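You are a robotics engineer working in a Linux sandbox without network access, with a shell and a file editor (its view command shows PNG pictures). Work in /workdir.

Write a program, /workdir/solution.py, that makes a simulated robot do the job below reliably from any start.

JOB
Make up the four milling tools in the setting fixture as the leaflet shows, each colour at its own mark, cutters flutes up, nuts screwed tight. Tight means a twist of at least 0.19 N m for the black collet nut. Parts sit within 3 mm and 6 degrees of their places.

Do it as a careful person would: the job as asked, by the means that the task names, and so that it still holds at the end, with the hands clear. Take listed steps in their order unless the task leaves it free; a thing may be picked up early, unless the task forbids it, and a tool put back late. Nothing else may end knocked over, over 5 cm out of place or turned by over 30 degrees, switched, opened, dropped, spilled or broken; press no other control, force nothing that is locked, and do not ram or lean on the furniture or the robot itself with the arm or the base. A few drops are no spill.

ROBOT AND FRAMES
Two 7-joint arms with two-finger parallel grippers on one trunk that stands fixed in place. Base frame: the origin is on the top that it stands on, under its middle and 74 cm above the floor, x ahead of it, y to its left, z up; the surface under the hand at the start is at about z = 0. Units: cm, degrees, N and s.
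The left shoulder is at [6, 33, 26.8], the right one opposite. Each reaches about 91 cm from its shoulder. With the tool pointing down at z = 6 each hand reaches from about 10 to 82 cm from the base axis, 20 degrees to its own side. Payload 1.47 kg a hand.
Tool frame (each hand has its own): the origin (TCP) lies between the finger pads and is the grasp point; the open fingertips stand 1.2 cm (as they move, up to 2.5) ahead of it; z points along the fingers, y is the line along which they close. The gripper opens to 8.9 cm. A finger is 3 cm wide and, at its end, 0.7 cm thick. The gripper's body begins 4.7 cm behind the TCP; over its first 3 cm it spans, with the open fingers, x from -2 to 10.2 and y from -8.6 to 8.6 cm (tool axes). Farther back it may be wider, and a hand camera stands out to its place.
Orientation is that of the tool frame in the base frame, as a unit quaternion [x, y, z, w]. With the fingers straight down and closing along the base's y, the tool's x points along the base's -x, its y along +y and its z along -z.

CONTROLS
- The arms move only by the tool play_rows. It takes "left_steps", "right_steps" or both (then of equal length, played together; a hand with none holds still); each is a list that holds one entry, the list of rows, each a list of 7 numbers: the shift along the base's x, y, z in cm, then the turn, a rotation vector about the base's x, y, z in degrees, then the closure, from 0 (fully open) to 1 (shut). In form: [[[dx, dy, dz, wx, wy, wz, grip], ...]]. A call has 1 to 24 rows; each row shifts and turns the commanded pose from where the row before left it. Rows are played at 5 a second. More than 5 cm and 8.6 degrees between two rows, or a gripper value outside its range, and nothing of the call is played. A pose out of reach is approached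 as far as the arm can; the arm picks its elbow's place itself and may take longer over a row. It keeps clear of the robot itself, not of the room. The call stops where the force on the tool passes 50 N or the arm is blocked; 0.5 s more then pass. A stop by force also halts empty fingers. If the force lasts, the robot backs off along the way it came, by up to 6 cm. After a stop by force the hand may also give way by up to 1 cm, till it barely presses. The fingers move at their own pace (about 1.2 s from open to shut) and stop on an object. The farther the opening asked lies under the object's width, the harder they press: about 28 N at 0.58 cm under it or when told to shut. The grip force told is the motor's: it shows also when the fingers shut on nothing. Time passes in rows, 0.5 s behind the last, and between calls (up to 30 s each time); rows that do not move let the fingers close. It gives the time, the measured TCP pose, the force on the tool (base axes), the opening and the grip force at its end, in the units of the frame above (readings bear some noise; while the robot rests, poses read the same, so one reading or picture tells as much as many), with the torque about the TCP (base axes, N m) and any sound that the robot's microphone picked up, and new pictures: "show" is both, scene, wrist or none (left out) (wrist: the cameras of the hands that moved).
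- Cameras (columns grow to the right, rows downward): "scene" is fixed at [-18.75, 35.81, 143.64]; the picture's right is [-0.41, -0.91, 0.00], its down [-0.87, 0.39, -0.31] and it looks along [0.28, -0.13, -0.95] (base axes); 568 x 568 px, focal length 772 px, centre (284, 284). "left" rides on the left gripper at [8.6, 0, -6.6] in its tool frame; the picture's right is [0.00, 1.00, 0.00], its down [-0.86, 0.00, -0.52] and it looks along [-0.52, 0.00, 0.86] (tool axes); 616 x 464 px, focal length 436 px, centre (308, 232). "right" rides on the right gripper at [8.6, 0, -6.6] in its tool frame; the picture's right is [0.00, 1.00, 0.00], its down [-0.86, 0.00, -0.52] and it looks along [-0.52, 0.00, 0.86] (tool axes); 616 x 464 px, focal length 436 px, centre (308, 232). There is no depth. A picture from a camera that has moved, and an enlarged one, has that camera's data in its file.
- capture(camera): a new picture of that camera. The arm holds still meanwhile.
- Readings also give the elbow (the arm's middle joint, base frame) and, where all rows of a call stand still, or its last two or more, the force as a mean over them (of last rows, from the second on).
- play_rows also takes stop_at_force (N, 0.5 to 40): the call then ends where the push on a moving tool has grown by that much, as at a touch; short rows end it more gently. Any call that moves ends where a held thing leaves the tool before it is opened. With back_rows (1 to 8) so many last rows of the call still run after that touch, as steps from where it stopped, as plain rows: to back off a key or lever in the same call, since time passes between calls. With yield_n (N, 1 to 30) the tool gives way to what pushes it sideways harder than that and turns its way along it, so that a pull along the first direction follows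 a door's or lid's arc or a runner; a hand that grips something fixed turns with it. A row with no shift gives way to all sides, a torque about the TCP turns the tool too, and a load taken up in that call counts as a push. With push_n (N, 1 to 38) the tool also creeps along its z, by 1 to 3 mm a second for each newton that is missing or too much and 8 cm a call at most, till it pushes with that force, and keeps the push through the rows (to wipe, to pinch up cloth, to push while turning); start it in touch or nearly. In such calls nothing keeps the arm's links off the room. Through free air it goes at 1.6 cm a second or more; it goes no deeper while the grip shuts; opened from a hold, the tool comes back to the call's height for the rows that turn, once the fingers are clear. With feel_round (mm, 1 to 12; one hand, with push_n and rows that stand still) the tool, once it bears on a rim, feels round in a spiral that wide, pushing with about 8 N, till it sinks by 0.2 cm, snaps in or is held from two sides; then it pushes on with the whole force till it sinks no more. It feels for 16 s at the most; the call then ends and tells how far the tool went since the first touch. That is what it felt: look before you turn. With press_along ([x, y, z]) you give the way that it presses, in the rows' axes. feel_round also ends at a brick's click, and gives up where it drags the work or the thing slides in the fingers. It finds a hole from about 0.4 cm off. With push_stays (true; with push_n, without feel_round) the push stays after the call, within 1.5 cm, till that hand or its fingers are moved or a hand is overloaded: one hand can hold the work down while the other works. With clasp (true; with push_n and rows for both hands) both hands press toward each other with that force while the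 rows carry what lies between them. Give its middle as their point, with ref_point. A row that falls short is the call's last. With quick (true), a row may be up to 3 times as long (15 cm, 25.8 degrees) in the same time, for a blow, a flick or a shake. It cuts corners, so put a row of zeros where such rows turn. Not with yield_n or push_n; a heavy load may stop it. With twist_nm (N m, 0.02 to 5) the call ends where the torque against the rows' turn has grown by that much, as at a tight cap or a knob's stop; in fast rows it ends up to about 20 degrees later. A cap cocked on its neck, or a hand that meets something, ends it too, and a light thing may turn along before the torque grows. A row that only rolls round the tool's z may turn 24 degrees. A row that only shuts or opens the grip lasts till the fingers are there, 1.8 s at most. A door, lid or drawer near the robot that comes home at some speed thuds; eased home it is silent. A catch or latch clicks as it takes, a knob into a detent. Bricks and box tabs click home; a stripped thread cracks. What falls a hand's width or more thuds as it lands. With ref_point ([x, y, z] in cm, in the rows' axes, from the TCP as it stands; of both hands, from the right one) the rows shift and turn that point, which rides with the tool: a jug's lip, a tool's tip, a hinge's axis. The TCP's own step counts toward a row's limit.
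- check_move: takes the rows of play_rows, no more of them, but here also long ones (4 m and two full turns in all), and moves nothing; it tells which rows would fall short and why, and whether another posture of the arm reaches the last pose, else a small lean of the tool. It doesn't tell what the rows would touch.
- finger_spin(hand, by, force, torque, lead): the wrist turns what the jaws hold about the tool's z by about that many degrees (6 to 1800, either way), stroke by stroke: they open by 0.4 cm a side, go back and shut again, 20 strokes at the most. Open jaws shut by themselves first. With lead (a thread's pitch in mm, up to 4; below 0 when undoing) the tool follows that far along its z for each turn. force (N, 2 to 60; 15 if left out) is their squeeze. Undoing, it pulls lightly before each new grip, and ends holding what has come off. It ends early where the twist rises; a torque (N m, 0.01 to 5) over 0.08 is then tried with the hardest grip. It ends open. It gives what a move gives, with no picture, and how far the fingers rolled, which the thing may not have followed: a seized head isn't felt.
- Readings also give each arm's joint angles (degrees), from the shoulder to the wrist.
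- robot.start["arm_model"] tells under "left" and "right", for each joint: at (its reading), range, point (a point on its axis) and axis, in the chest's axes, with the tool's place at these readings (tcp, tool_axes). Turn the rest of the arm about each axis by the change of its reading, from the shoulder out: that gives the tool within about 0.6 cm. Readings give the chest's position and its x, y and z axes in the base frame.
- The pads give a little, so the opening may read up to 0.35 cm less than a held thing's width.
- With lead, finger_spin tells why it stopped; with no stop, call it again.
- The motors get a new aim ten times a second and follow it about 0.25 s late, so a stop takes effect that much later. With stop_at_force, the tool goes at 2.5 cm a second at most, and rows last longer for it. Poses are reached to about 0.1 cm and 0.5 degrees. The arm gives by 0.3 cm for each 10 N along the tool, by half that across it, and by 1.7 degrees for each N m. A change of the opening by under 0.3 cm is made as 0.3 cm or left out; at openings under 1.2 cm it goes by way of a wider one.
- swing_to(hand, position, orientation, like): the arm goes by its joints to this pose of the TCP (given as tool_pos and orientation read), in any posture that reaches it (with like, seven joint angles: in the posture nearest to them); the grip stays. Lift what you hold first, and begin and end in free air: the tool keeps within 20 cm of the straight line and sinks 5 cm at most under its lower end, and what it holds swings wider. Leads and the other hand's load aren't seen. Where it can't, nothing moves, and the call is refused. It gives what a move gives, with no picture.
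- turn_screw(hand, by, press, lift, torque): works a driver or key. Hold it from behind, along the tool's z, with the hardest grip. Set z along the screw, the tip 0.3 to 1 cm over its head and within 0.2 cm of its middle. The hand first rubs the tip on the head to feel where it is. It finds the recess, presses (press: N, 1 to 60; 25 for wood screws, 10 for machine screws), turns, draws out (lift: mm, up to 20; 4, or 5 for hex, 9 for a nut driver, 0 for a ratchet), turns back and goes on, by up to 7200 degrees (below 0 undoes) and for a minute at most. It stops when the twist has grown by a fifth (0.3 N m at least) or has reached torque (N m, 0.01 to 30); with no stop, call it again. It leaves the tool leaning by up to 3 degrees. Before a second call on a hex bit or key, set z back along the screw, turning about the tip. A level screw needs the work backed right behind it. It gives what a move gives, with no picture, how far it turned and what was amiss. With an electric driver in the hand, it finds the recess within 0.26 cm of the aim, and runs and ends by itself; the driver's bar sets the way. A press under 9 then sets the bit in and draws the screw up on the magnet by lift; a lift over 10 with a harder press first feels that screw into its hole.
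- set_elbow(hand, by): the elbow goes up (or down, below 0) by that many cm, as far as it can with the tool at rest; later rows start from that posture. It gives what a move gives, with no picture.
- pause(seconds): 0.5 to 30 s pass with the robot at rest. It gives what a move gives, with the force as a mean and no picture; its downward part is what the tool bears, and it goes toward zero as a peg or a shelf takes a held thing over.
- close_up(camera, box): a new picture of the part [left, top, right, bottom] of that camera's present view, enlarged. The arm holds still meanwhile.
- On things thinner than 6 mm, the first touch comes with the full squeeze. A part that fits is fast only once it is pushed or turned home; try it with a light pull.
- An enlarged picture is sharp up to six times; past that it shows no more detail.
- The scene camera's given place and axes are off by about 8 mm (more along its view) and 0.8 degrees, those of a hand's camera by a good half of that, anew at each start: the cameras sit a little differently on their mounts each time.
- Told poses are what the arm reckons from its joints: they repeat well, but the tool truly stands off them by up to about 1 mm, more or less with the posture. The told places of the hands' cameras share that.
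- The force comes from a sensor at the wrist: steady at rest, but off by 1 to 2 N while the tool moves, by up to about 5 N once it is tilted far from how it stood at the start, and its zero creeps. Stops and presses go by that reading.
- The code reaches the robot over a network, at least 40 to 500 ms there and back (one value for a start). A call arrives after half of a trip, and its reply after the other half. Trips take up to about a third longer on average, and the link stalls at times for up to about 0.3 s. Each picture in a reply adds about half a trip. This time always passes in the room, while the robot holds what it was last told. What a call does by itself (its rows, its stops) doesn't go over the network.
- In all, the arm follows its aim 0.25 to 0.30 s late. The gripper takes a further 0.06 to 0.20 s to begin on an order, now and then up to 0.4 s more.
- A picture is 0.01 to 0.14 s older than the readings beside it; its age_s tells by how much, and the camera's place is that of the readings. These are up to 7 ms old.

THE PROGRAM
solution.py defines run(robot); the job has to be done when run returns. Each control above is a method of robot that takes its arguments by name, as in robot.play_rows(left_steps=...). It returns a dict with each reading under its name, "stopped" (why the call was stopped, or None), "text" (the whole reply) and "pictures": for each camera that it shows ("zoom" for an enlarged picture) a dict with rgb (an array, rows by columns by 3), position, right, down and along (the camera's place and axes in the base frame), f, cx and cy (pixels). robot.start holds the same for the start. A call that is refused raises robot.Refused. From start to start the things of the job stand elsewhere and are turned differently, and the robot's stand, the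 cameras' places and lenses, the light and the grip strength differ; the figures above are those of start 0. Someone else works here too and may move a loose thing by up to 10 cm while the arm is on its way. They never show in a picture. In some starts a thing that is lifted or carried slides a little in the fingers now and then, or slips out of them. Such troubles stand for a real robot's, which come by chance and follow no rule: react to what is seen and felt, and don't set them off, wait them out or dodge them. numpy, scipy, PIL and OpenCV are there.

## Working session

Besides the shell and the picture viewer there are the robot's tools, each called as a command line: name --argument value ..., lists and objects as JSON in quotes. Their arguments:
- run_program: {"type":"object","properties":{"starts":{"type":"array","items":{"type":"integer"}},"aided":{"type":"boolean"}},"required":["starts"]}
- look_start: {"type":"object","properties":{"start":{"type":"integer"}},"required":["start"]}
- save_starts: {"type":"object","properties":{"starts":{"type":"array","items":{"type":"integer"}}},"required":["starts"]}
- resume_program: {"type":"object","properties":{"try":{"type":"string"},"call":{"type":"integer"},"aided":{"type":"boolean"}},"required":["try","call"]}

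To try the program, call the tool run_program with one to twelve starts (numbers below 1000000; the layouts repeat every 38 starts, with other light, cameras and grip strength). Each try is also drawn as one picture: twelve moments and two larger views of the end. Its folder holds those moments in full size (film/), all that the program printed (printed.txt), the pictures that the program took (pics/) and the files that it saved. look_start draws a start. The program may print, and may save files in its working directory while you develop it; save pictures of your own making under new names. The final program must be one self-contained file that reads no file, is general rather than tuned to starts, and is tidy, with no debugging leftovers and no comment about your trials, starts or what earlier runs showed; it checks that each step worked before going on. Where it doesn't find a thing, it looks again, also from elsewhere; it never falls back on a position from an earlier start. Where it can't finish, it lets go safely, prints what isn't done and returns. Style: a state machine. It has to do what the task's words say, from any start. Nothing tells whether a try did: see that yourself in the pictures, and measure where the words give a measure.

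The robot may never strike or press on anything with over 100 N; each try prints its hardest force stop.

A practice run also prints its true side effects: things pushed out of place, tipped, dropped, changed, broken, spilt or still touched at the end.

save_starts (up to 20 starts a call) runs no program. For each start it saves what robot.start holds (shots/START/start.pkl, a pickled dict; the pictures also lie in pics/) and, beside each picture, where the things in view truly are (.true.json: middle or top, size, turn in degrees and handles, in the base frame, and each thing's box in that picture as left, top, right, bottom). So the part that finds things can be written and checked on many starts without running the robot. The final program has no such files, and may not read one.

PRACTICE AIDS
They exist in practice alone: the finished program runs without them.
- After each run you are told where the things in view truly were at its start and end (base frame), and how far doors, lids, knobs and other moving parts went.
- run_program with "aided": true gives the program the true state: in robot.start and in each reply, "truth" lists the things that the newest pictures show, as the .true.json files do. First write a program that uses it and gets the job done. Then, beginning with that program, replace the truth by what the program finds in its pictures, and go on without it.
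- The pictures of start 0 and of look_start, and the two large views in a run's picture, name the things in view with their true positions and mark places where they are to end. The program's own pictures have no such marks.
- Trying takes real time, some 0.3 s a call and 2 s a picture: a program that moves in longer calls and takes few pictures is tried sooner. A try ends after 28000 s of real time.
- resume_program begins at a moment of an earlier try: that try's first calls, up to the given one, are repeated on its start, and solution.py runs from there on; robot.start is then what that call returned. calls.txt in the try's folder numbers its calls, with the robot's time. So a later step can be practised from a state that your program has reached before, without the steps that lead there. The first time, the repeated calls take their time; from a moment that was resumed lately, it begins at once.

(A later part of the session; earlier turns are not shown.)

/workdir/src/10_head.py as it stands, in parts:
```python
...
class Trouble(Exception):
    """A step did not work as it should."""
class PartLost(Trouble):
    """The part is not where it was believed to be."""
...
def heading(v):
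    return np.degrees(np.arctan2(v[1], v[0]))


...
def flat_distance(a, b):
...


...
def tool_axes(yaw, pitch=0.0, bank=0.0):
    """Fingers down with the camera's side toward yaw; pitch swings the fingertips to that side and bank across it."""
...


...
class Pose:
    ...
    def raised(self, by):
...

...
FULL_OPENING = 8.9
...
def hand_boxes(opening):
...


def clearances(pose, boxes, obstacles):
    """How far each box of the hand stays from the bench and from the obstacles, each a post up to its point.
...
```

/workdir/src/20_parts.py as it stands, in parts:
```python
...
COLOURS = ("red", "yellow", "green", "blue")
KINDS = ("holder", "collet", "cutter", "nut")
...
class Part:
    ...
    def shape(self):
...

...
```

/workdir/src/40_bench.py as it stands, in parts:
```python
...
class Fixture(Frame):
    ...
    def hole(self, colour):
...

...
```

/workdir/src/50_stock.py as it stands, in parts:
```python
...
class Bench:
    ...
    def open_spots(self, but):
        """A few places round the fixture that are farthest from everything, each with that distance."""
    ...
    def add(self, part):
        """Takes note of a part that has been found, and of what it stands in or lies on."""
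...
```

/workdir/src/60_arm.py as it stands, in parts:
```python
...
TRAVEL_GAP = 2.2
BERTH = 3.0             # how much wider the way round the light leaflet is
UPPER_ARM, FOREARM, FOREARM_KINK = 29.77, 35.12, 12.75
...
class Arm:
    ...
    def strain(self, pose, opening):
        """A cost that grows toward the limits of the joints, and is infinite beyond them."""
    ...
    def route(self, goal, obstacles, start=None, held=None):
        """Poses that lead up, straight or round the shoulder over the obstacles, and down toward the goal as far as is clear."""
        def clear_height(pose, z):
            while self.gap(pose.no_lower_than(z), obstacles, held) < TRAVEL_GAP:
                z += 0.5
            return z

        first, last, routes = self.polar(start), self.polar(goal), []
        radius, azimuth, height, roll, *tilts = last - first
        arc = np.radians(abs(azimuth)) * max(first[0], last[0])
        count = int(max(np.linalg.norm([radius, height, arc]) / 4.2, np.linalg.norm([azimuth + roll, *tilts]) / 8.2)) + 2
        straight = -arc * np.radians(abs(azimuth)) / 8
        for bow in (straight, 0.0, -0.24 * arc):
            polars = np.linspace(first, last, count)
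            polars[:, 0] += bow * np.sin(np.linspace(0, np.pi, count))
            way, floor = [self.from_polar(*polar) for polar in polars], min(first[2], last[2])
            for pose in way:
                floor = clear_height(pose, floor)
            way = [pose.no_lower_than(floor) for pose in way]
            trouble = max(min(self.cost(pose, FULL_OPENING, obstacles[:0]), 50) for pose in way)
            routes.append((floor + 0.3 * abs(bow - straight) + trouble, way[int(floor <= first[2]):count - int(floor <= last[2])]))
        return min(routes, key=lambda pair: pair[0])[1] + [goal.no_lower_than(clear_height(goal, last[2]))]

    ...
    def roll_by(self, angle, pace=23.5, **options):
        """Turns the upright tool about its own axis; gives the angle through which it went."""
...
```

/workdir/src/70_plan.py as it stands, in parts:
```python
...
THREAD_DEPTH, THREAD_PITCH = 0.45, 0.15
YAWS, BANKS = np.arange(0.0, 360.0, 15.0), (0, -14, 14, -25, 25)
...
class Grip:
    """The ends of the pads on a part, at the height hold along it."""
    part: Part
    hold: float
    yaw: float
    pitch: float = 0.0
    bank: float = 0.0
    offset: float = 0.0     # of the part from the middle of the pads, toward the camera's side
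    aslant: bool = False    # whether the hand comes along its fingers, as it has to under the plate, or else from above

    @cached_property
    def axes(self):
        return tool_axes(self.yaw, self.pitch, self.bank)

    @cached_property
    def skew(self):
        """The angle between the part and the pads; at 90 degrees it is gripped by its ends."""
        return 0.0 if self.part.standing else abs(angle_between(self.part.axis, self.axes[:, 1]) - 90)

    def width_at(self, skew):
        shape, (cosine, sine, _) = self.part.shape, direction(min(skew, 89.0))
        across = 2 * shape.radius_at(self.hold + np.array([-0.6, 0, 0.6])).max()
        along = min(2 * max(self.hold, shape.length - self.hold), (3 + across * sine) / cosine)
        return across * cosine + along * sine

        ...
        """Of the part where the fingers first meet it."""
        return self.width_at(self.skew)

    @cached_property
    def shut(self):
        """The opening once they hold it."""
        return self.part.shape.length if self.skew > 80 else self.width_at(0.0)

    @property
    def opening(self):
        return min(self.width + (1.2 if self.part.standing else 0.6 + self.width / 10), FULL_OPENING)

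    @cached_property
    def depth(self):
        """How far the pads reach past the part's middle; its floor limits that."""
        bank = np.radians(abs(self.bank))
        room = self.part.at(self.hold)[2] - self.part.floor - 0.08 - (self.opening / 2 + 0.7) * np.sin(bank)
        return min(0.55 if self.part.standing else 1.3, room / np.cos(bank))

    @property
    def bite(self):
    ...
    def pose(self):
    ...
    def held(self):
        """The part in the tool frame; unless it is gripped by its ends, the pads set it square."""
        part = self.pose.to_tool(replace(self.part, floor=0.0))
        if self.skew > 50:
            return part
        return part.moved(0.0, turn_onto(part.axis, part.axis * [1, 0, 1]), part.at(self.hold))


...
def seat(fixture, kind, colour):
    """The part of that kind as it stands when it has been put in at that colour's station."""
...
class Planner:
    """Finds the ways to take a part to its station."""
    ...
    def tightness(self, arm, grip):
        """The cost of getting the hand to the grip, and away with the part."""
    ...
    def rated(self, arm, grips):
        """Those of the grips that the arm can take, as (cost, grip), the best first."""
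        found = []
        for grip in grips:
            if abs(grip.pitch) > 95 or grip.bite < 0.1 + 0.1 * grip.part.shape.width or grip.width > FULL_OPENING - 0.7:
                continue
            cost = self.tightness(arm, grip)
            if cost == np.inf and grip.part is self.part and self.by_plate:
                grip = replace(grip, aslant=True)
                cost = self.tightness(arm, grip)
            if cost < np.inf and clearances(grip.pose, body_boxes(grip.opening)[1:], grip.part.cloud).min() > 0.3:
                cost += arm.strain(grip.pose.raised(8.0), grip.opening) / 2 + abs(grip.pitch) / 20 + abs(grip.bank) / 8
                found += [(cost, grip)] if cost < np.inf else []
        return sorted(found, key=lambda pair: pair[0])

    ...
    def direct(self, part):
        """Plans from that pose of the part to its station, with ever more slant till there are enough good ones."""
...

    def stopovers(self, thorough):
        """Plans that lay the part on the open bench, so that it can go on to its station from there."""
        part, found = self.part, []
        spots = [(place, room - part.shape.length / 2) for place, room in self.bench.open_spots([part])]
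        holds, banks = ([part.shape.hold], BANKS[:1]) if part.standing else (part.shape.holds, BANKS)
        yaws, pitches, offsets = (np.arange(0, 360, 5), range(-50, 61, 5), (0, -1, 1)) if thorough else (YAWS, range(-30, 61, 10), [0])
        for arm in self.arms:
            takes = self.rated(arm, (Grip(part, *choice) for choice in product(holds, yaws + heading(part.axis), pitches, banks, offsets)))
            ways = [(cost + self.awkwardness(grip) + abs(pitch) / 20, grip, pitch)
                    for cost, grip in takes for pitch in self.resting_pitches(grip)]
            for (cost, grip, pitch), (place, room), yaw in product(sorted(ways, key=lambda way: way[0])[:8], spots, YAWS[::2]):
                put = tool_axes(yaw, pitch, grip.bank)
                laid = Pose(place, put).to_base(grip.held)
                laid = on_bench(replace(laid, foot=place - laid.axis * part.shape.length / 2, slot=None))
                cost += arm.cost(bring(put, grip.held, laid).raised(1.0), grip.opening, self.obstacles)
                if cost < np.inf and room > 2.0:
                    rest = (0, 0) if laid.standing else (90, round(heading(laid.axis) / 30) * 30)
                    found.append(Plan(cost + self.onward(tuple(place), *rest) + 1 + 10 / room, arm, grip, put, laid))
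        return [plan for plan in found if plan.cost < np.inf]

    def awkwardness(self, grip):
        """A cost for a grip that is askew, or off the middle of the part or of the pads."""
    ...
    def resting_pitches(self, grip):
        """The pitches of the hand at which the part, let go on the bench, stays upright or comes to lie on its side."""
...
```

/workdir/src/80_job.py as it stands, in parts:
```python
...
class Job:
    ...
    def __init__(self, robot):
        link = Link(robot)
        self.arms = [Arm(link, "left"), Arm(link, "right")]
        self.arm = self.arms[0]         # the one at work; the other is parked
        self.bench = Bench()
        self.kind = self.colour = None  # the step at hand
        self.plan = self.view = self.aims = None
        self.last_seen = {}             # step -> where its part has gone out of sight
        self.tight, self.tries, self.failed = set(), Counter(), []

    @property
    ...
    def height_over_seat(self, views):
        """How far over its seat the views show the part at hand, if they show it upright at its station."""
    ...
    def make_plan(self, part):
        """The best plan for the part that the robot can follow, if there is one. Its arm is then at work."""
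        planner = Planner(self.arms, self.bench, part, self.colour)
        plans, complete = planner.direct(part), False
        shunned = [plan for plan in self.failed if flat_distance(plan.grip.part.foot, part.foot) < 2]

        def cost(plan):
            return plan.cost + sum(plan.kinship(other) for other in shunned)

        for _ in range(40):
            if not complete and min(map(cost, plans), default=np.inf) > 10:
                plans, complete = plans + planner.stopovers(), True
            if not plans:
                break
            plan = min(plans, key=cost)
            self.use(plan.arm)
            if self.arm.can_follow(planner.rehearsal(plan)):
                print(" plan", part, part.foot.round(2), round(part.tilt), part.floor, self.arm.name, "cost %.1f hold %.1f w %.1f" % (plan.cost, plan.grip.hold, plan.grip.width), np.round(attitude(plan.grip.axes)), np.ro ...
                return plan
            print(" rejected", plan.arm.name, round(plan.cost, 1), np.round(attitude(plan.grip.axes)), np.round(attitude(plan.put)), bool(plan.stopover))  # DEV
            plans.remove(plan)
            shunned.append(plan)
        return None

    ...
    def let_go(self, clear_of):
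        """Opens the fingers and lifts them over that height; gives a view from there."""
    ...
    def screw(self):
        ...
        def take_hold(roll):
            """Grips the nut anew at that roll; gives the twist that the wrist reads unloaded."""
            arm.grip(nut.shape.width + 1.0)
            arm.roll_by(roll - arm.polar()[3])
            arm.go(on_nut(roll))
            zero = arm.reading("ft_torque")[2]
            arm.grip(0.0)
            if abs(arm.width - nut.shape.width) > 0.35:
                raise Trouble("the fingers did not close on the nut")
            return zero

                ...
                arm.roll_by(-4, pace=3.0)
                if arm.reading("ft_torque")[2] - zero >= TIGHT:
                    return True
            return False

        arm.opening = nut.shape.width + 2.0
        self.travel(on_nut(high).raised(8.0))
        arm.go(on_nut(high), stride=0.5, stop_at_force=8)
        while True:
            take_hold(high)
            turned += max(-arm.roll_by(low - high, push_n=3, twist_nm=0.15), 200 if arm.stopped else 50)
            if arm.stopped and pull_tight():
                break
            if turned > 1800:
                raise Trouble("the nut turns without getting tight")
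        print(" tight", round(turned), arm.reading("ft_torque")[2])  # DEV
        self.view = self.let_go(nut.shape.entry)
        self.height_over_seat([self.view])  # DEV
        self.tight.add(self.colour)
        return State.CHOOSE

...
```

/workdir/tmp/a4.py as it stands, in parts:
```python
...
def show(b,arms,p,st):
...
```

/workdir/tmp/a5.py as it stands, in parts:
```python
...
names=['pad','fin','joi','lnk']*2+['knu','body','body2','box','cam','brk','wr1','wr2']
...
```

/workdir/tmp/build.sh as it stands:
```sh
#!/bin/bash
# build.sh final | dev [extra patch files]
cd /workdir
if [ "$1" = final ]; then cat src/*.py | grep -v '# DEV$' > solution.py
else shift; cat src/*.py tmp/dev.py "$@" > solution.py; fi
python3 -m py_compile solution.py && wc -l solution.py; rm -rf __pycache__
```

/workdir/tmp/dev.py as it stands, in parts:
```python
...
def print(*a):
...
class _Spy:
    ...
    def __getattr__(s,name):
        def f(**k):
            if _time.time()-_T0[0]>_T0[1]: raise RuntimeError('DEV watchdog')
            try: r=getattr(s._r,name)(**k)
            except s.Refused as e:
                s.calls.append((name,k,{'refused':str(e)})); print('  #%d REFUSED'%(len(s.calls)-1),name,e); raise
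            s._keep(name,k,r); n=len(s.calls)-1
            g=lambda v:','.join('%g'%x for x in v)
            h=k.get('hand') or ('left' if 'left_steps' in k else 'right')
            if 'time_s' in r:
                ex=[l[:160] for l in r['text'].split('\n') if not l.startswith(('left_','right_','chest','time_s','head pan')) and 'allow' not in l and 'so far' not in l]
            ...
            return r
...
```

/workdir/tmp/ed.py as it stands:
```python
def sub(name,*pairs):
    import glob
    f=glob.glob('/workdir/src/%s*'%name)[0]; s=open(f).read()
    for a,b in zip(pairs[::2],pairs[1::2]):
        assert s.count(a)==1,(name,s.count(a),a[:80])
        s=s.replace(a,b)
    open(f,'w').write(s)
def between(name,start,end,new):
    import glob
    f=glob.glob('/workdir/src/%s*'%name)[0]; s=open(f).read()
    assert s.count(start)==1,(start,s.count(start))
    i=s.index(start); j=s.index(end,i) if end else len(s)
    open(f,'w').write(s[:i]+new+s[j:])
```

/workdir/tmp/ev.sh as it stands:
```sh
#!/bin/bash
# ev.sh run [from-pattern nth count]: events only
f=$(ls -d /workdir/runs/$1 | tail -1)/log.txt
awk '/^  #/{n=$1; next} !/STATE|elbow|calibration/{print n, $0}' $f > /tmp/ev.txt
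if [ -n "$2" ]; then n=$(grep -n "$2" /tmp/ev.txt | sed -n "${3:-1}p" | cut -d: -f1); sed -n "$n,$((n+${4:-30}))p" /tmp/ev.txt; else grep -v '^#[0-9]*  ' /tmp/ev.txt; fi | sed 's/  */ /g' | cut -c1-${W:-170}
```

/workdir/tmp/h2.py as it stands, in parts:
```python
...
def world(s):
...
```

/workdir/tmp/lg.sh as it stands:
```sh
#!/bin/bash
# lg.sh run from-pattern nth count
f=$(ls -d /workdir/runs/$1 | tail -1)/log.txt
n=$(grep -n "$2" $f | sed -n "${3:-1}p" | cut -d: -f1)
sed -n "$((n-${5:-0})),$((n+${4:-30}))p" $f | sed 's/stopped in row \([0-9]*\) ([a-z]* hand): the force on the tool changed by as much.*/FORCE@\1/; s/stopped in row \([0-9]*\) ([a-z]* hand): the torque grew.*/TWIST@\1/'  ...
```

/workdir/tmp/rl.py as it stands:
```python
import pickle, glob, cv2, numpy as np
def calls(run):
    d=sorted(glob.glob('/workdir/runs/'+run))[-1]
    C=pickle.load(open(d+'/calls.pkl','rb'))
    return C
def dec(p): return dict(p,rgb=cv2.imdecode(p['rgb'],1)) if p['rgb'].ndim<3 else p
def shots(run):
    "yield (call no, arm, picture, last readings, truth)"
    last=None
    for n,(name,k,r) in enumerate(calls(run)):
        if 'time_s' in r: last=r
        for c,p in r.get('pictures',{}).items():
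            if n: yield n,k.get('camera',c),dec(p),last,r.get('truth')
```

```bash
cd /workdir/tmp; python3 - <<'E'
from lib import *
for run in ('025_start127','022_start127'):
    C=calls(run); print([t['centre'] for t in C[0][2]['truth'] if 'nut' in t['name']])
E
cat > a6.py <<'E'
from a5 import *
from h2 import world
for s in (13,):
  b,arms=world(s)
  for k,c in product(KINDS[:3],COLOURS): b.fitted[k,c]=seat(b.fixture,k,c)
  b.loose=[p for p in b.loose if p.kind=='nut']
  p=min(b.loose,key=lambda p:flat_distance(p.foot,b.fixture.hole('red')))
  pl=Planner(arms,b,p,'red')
  for a in arms:
    out=[]
    for yaw,pitch,bank,off in product(range(0,360,5),range(-50,61,5),(0,-7,7),(-1,0,1)):
      g=Grip(p,1.3,yaw,pitch,bank,off); B=hand_boxes(g.opening)
      if a.strain(g.pose,g.opening)<np.inf:
        q=clearances(g.pose,B,np.vstack([pl.obstacles,a.posts])); out.append((q[5:].min() if q.min()>0.05 else q.min(),yaw,pitch,bank,off,names[q.argmin()],a.strain(g.pose,5.4),a.strain(g.pose.raised(8),5.4),pl.tightness(a,g)))
    for o in sorted(out,reverse=True)[:4]+sorted([o for o in out if not o[3]],reverse=True)[:4]: print(a.name,'%.2f y%d p%d b%d o%d %s %.1f %.1f %.1f'%o)
E
python3 a6.py
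```

```text
[[20.1, -29.2, 1.3], [14.7, -53.8, 1.3], [15.6, -60.9, 1.3]]
[[20.1, -29.2, 1.3], [14.7, -53.8, 1.3], [15.6, -60.9, 1.3]]
left 0.46 y160 p0 b7 o-1 body 3.3 0.4 10.5
left 0.09 y165 p5 b7 o-1 cam 0.5 0.5 10.9
left 0.04 y155 p0 b7 o-1 body 2.1 0.5 inf
left -0.03 y160 p5 b7 o-1 body 0.5 0.5 inf
left -0.07 y160 p5 b0 o0 cam 1.2 1.2 inf
left -0.11 y160 p10 b0 o-1 body 1.0 1.0 inf
left -0.15 y155 p10 b0 o-1 body 0.6 0.5 inf
left -0.16 y160 p10 b0 o0 knu 0.5 0.4 inf
right -0.95 y80 p-30 b0 o-1 cam 0.4 0.0 inf
right -0.96 y240 p20 b-7 o0 body2 2.7 0.9 inf
right -1.00 y135 p25 b0 o1 joi 5.0 1.1 inf
right -1.00 y315 p-25 b0 o-1 joi 3.6 0.0 inf
right -0.95 y80 p-30 b0 o-1 cam 0.4 0.0 inf
right -1.00 y135 p25 b0 o1 joi 5.0 1.1 inf
right -1.00 y315 p-25 b0 o-1 joi 3.6 0.0 inf
right -1.00 y265 p30 b0 o1 joi 3.1 1.0 inf
```

```bash
cd /workdir/tmp; cat > e1.py <<'E'
from ed import *
between('70','    def stopovers','            for (cost, grip, pitch), (place','''    def loose_grips(self, thorough):
        """Grips from all sides that will do for moving the part."""
        part = self.part
        holds = [part.shape.hold] if part.standing else part.shape.holds
        choices = YAWS + heading(part.axis), range(-30, 61, 10), BANKS, [0]
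        if thorough:
            choices = np.arange(0, 360, 5) + heading(part.axis), range(-45, 61, 5), (*BANKS, -7, 7), (0, -1, 1)
        grips = (Grip(part, *choice) for choice in product(holds, *choices))
        return [grip for grip in grips if grip.secure]

    def stopovers(self, thorough):
        """Plans that lay the part on the open bench, so that it can go on to its station from there."""
        part, grips, found = self.part, self.loose_grips(thorough), []
        spots = [(place, room - part.shape.length / 2) for place, room in self.bench.open_spots([part])]
        for arm in self.arms:
            ways = [(cost + self.awkwardness(grip) + abs(pitch) / 20, grip, pitch)
                    for cost, grip in self.rated(arm, grips) for pitch in self.resting_pitches(grip)]
''')
sub('70','''        for grip in grips:
            if abs(grip.pitch) > 95 or grip.bite < 0.1 + 0.1 * grip.part.shape.width or grip.width > FULL_OPENING - 0.7:
                continue
''','''        for grip in (grip for grip in grips if grip.secure):
''','''    @cached_property
    def pose(self):''','''    @cached_property
    def secure(self):
        return abs(self.pitch) < 95 and self.width < FULL_OPENING - 0.7 and self.bite >= 0.1 + 0.1 * self.part.shape.width

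    @cached_property
    def pose(self):''')
sub('80','''        plans, complete = planner.direct(part), False
''','''        plans, resorts = planner.direct(part), [(10, False), (45, True)]
''','''            if not complete and min(map(cost, plans), default=np.inf) > 10:
                plans, complete = plans + planner.stopovers(), True
''','''            while resorts and min(map(cost, plans), default=np.inf) > resorts[0][0]:
                plans += planner.stopovers(thorough=resorts.pop(0)[1])
''')
E
python3 e1.py; cat > a6.py <<'E'
from a5 import *
from h2 import world
for s in (13,16):
  b,arms=world(s)
  for k,c in product(KINDS[:3],COLOURS): b.fitted[k,c]=seat(b.fixture,k,c)
  b.loose=[p for p in b.loose if p.kind=='nut']
  p=min(b.loose,key=lambda p:flat_distance(p.foot,b.fixture.hole('red')))
  show(b,arms,p,'red')
E
python3 a6.py; python3 a4.py; grep -n "cost +=" ../src/70_plan.py
```

```text
bnut   0 fl  0.0  -8.8  -14    0   NONE              |  60 l  14.5   0>  0 b7 h1.3 w4.2 o 28s
bnut   0 fl  0.0 -12.2  -12    0   NONE              | 476 l   6.7  10> 10 b7 h1.3 w4.2  10s
rcut  90 fl  0.0   6.6  -32  -95   NONE              | 413 r  18.2   0>  0 b0 h6.0 w1.4  3s
gcut  90 fl  0.0   4.0  -12  124   NONE              |  40 l  37.4   0> -0 b-7 h0.4 w2.5 o 79s
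bcut  90 fl  0.0   6.6  -12   72   NONE              |  30 l  34.9  40> 40 b0 h7.6 w3.1  3s
ycut  90 fl  0.0   5.3   -5   51   NONE              |  41 l  35.2  30> 30 b0 h7.6 w1.6  3s
bnut   0 fl  0.0 -12.1  -12    0   NONE              | 486 l   6.8  10> 10 b7 h1.3 w4.2  9s
bnut  90 fl  0.0  -7.2  -18   77   NONE              |  84 l  28.5  -5> -5 b0 h1.3 w3.0 o 33s
161:                cost += arm.cost(pose.moved(shift), grip.opening, *things)
173:                cost += arm.strain(grip.pose.raised(8.0), grip.opening) / 2 + abs(grip.pitch) / 20 + abs(grip.bank) / 8
235:                cost += arm.cost(bring(put, grip.held, laid).raised(1.0), grip.opening, self.obstacles)
```

```bash
cd /workdir; W=190 tmp/ev.sh 026_start129 'CHAOS black' 1 22; echo; W=190 tmp/ev.sh 026_start131 'CHAOS blue cutter' 1 22; echo; W=200 tmp/lg.sh 026_start131 '#742 ' 1 3 3
```

```text
#904 carry: CHAOS black nut
#905 truth black collet nut [34.7, 12.8, 2.1] 111.0 90
#905 truth black collet nut [19.0, -8.4, 1.3] 124.0 0
#905 truth black collet nut [14.4, -19.7, 1.3] 127.0 0
#905 truth black collet nut [20.4, -29.0, 1.3] 102.0 0
#914 leads [18. 10. 24.] 2.3@36,8,2 2.2@37,8,1 2.0@5,3,3 1.9@34,5,9 1.9@34,5,9 1.9@35,-0,-1
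#924 examine black nut [36.7 7.83 2.14] 91 [0.79 0.65 0.49 0.44]
#927 plan black nut [37.93 8.26 2.16] 91 0.0 right cost 14.0 hold 1.3 w 4.7 [-176. 10. 0.] [60. 10. 0.] [14. 3. 2.]
#930 locate black nut 0.57 [-0.04 0.04 0. ]
#931 locate black nut 0.36 [-0.04 0.04 0. ]
#948 examine black nut [13.83 3.59 2.12] 90 [0.83 0.83 0.78]
#951 plan black nut [13.18 2.47 2.13] 90 0.0 left cost 5.3 hold 1.3 w 4.2 [-120. 20. 0.] [ 45. -70. 0.] None
#953 locate black nut 0.69 [ 0.04 -0.13 0. ]
#954 locate black nut 0.7 [ 0.04 -0.04 0. ]
#960 firm 0.58
#967 held black nut [0.58 0.45 0.51] [0.57 0.52 0.54] [-0.04 -0.01 0.02] 0.7 [29.08 28.44 21.93] 0.6
#972 proud 0.03 True
#974 seated black nut 0.12 [-0.1 0.1 1.31] 1.1
#974 release: the black nut is not seen in its place
#975 truth black collet nut [29.0, 28.5, 13.5] 1.0 0
#975 truth black collet nut [19.0, -8.4, 1.3] 124.0 0
#975 truth black collet nut [14.4, -19.7, 1.3] 127.0 0
#975 truth black collet nut [20.4, -29.0, 1.3] 102.0 0

#834 carry: CHAOS blue cutter
#835 truth blue milling cutter [44.5, -22.6, 4.8] -106.0 0
#845 leads [ 40. -18. 24.] 3.8@45,-23,4 3.7@44,-23,4 3.7@44,-23,4 3.7@45,-23,4 1.7@26,-6,2 1.7@26,-6,2
#853 examine blue cutter [ 44.53 -22.44 4.8 ] 0 [0.69 0.67 0.63 0.54]
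#854 plan blue cutter [ 44.51 -22.41 0.8 ] 0 2.8 right cost 0.0 hold 6.0 w 1.2 [ 0. -0. 0.] [30. -0. 0.] None
#855 locate blue cutter 0.6 [-0.05 -0.05 0. ]
#856 locate blue cutter 0.64 [-0.05 -0.05 -0. ]
#860 firm 0.71
#862 proud 3.35 True
#868 held blue cutter [0.7 0.51 0.44] [0.78 0.45 0.44] [ 0.05 0. -0.1 ] 0.5 [29.06 -8.27 20.07] 0.6
#871 proud 3.47 True
#877 held blue cutter [0.78 0.44 0.48] [0.79 0.46 0.47] [-0.06 -0.02 0.06] 0.3 [28.95 -8.36 19.95] 0.2
#880 proud 3.44 True
#887 held blue cutter [0.8 0.5 0.47] [0.79 0.47 0.46] [ 0.01 0.01 -0. ] 0.1 [29.13 -8.29 19.99] 0.1
#891 proud 0.04 True
#893 seated blue cutter 0.5 [-0.07 -0. 0.1 ] 0.8
#894 plan black nut [ 17.32 -17.63 -0. ] 0 0.0 right cost 2.6 hold 1.3 w 4.2 [ 0. -20. 0.] [ 15. -20. 0.] None
#895 locate black nut 0.89 [0.05 0.05 0. ]
#896 locate black nut 0.78 [-0.05 -0.05 -0. ]
#900 carry: CHAOS black nut
#901 truth black collet nut [17.0, -21.1, 1.3] 74.0 0
#901 truth black collet nut [16.6, -26.7, 1.3] 84.0 0
#901 truth black collet nut [27.9, -33.8, 1.3] 81.0 0

  #739 24 r 1683.8 30.82,-60.65,35.3 yp -16.9,2.0 F -0.5,0.8,-0.3 Tz 0.0 w 2.6 0.1
  #740 2 r 1684.8 25.03,-65.88,38.04 yp -29.9,-0.1 F -0.3,1.5,-0.5 Tz 0.0 w 2.6 0.0
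  #741 check_move  every row is in reach
  #742 24 l 1687.9 21.56,34.32,29.47 yp -27.4,0.0 F 0.6,-1.4,-0.8 Tz 0.01 w 8.87 0.0 stopped in row 12 (left hand): the arm was blocked (arm near the robot's body); the commanded pose is now the measu
  #743 check_move  every row is in reach
  #744 20 l 1693.9 17.18,-9.2,15.9 yp -38.9,0.1 F 0.6,-1.1,-0.7 Tz 0.01 w 8.87 0.1
  #745 check_move  every row is in reach
```

```bash
cd /workdir/tmp; python3 - <<'E'
from lib import *
C=calls('026_start131')
for n in (740,742):
    name,k,r=C[n]; print(r['left_joint angles'],r['left_elbow'],r['left_tool_pos'],r['stopped'])
print(np.array(C[742][1]['left_steps'][0])[:14])
import glob,re
for f in sorted(glob.glob('../runs/0[12]*/log.txt')):
    for l in open(f):
        if 'blocked' in l and l.startswith('  #'): print(f[8:20],re.sub(r' F .* j ',' j ',l)[:190].strip())
E
```

```text
[-89.3, -20.5, 23.3, 110.6, 7.7, 88.0, -37.2] [8.0, 27.19, 55.9] [25.01, 65.86, 37.99] None
[-49.8, -75.8, 19.7, 150.2, 19.5, 103.5, -67.3] [-10.19, 11.09, 38.8] [21.56, 34.32, 29.47] stopped in row 12 (left hand): the arm was blocked (arm near the robot's body); the commanded pose is now the measured one
[[ 1.32 -4.21 -0.82 -0.02 -0.   -5.54  0.  ]
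 [ 0.74 -4.12 -0.82 -0.02 -0.   -5.54  0.  ]
 [ 0.23 -3.94 -0.82 -0.02 -0.   -5.54  0.  ]
 [-0.2  -3.68 -0.82 -0.02  0.   -5.54  0.  ]
 [-0.55 -3.36 -0.82 -0.02  0.   -5.54  0.  ]
 [-0.8  -3.01 -0.82 -0.02  0.   -5.54  0.  ]
 [-0.96 -2.65 -0.82 -0.02  0.01 -5.54  0.  ]
 [-1.02 -2.3  -0.82 -0.02  0.01 -5.54  0.  ]
 [-0.99 -1.98 -0.82 -0.01  0.01 -5.54  0.  ]
 [-0.89 -1.71 -0.82 -0.01  0.01 -5.54  0.  ]
 [-0.72 -1.5  -0.82 -0.01  0.01 -5.54  0.  ]
 [-0.52 -1.37 -0.82 -0.01  0.01 -5.54  0.  ]
 [-0.29 -1.33 -0.82 -0.01  0.01 -5.54  0.  ]
 [-0.07 -1.37 -0.82 -0.01  0.01 -5.54  0.  ]]
025_start125 #477 12 r 1026.3 29.08,-0.54,15.16 yp -85.2,-0.2 j 143,63,-104,133,61,82,94 stopped in row 1 (right hand): the arm was blocked (arm near the robot's body); the commanded pose is now the me
025_start125 #478 10 r 1028.3 29.01,-0.47,15.16 yp -126.3,-0.2 j 144,62,-104,134,60,80,136 stopped in row 7 (right hand): the arm was blocked (arm near the robot's body); the commanded pose is now the
025_start125 #495 1 r 1068.0 29.01,-0.56,15.08 yp -86.1,-0.2 j 143,63,-104,134,61,82,95 the right forearm leant on something, up to 46 N stopped in row 1 (right hand): the arm was blocked (forearm on t
026_start131 #742 24 l 1687.9 21.56,34.32,29.47 yp -27.4,0.0 j -50,-76,20,150,20,104,-67 stopped in row 12 (left hand): the arm was blocked (arm near the robot's body); the commanded pose is now the me
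```

```bash
cd /workdir/tmp; cat > e1.py <<'E'
from ed import *
sub('60','''            polars[:, 0] += bow * np.sin(np.linspace(0, np.pi, count))
''','''            radii = polars[:, 0]
            radii[:] = np.maximum(radii + bow * np.sin(np.linspace(0, np.pi, count)), np.minimum(radii, INNER_LANE))
''','''BERTH = 3.0 ''','''INNER_LANE = 22.0       # a short cut comes no nearer to the arm's own base
BERTH = 3.0 ''')
sub('70','''        choices = YAWS + heading(part.axis), range(-30, 61, 10), BANKS, [0]
        if thorough:
            choices = np.arange(0, 360, 5) + heading(part.axis), range(-45, 61, 5), (*BANKS, -7, 7), (0, -1, 1)
        grips = (Grip(part, *choice) for choice in product(holds, *choices))
''','''        yaws, pitches, banks, offsets = YAWS, range(-30, 61, 10), BANKS, [0]
        if thorough:
            yaws, pitches, banks, offsets = np.arange(0, 360, 5), range(-45, 61, 5), (*BANKS, -7, 7), (0, -1, 1)
        if part.standing and part.floor > part.foot[2] + 0.3:
            banks = [0]
        grips = (Grip(part, *choice) for choice in product(holds, yaws + heading(part.axis), pitches, banks, offsets))
''','put = tool_axes(yaw, pitch, grip.bank)','put = tool_axes(yaw, pitch, grip.bank * grip.endwise)',
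'''        if self.skew > 50:
''','''        if self.endwise:
''','''    def width_at(''','''    @property
    def endwise(self):
        return self.skew > 50

    def width_at(''')
sub('80','''                raise Trouble("the fingers did not close on the nut")
''','''                del self.bench.fitted[self.step]
                raise PartLost("the fingers did not close on the nut")
''','''        while True:
            take_hold(high)
''','''        for _ in range(2 * (self.colour in self.jammed)):      # back off, so that the thread can take anew
            take_hold(low)
            arm.roll_by(high - low, push_n=1)
        while True:
            take_hold(high)
''','''        self.view = self.let_go(nut.shape.entry)
        self.height_over_seat([self.view])  # DEV
''','''        if self.height_over_seat([self.let_go(nut.shape.entry)]) > -THREAD_DEPTH / 2:
            self.jammed.add(self.colour)
            raise Trouble("the nut is not seen to be down on the collet")
''','''        self.tight, self.tries, self.failed = set(), Counter(), []
''','''        self.tries, self.failed = Counter(), []
        self.tight, self.jammed = set(), set()
''')
E
python3 e1.py; ./build.sh dev; cat sm.py; rm -rf ../runs/02[2-5]*/pics; df -h /workdir | tail -1
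```

```text
2096 solution.py
"sm.py pattern: one line per step that had trouble"
import sys,glob,re
for d in sorted(glob.glob('/workdir/runs/'+sys.argv[1])):
    print('==',d[-12:]); cur=None; n=0; S={}; swings=0; odd=[]
    for l in open(d+'/log.txt'):
        l=l.rstrip()
        if l.startswith('  #'):
            n=l.split()[0]; swings+='swing_to' in l
            m=re.search(r'(leant on.*?N|passed its limit at \d+|blocked|REFUSED.*|heard: (?!thud)\w+)',l)
            if m: odd.append(n+' '+m.group(1)[:60])
            continue
        if l.startswith(' STATE'):
            w=l.split()
            if w[1]!='CHOOSE': cur=S.setdefault((w[2],w[3]),dict(ev=[],bad=False,n=n))
            continue
        if cur is None or l.startswith(('REAL','All four')): continue
        e=cur['ev']; num=lambda s:[float(x) for x in re.findall(r'-?\d+\.?\d*',s)]
        if l.startswith(('Not done','CRASH')) or 'Error' in l: odd.append(l[:110])
        elif not l.startswith(' '):
            cur['bad']=True
            t=re.sub(r'the (\w+ (holder|collet|cutter|nut)|\w+ hand) ?|did not get there: |stopped in row \d+ \(\w+ hand\): ','',l)
            e.append('X' if 'CHAOS' in l else n+' !'+t[:42])
        elif l.startswith(' truth') and 'nut' not in l: v=num(l); e.append('(%.0f,%.0f,%.0f t%.0f)'%(v[0],v[1],v[2],v[4]))
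        elif l.startswith(' plan'):
            v=num(l.split('cost')[1]); e.append('%s%.0f h%.1f w%.1f p%.0f%s>%s'%('L' if 'left' in l else 'R',v[0],v[1],v[2],v[4],'b%.0f'%v[5] if v[5] else '','lay' if len(v)>9 else '%.0f'%v[7]) if cur['bad'] else '')
        elif l.startswith(' held'): e.append('i')
        elif l.startswith(' proud'): e.append('pr%.1f'%num(l)[0])
    for k,c in S.items():
        if c['bad'] or 'i' in c['ev']: print(c['n'],k[1][0]+k[0][:3],' '.join(c['ev']).strip()[:int(sys.argv[2]) if len(sys.argv)>2 else 330])
    print(n,'swings',swings,*odd[:8],sep='; ')
/dev/vda        252G  5.7G   76G   7% /
```

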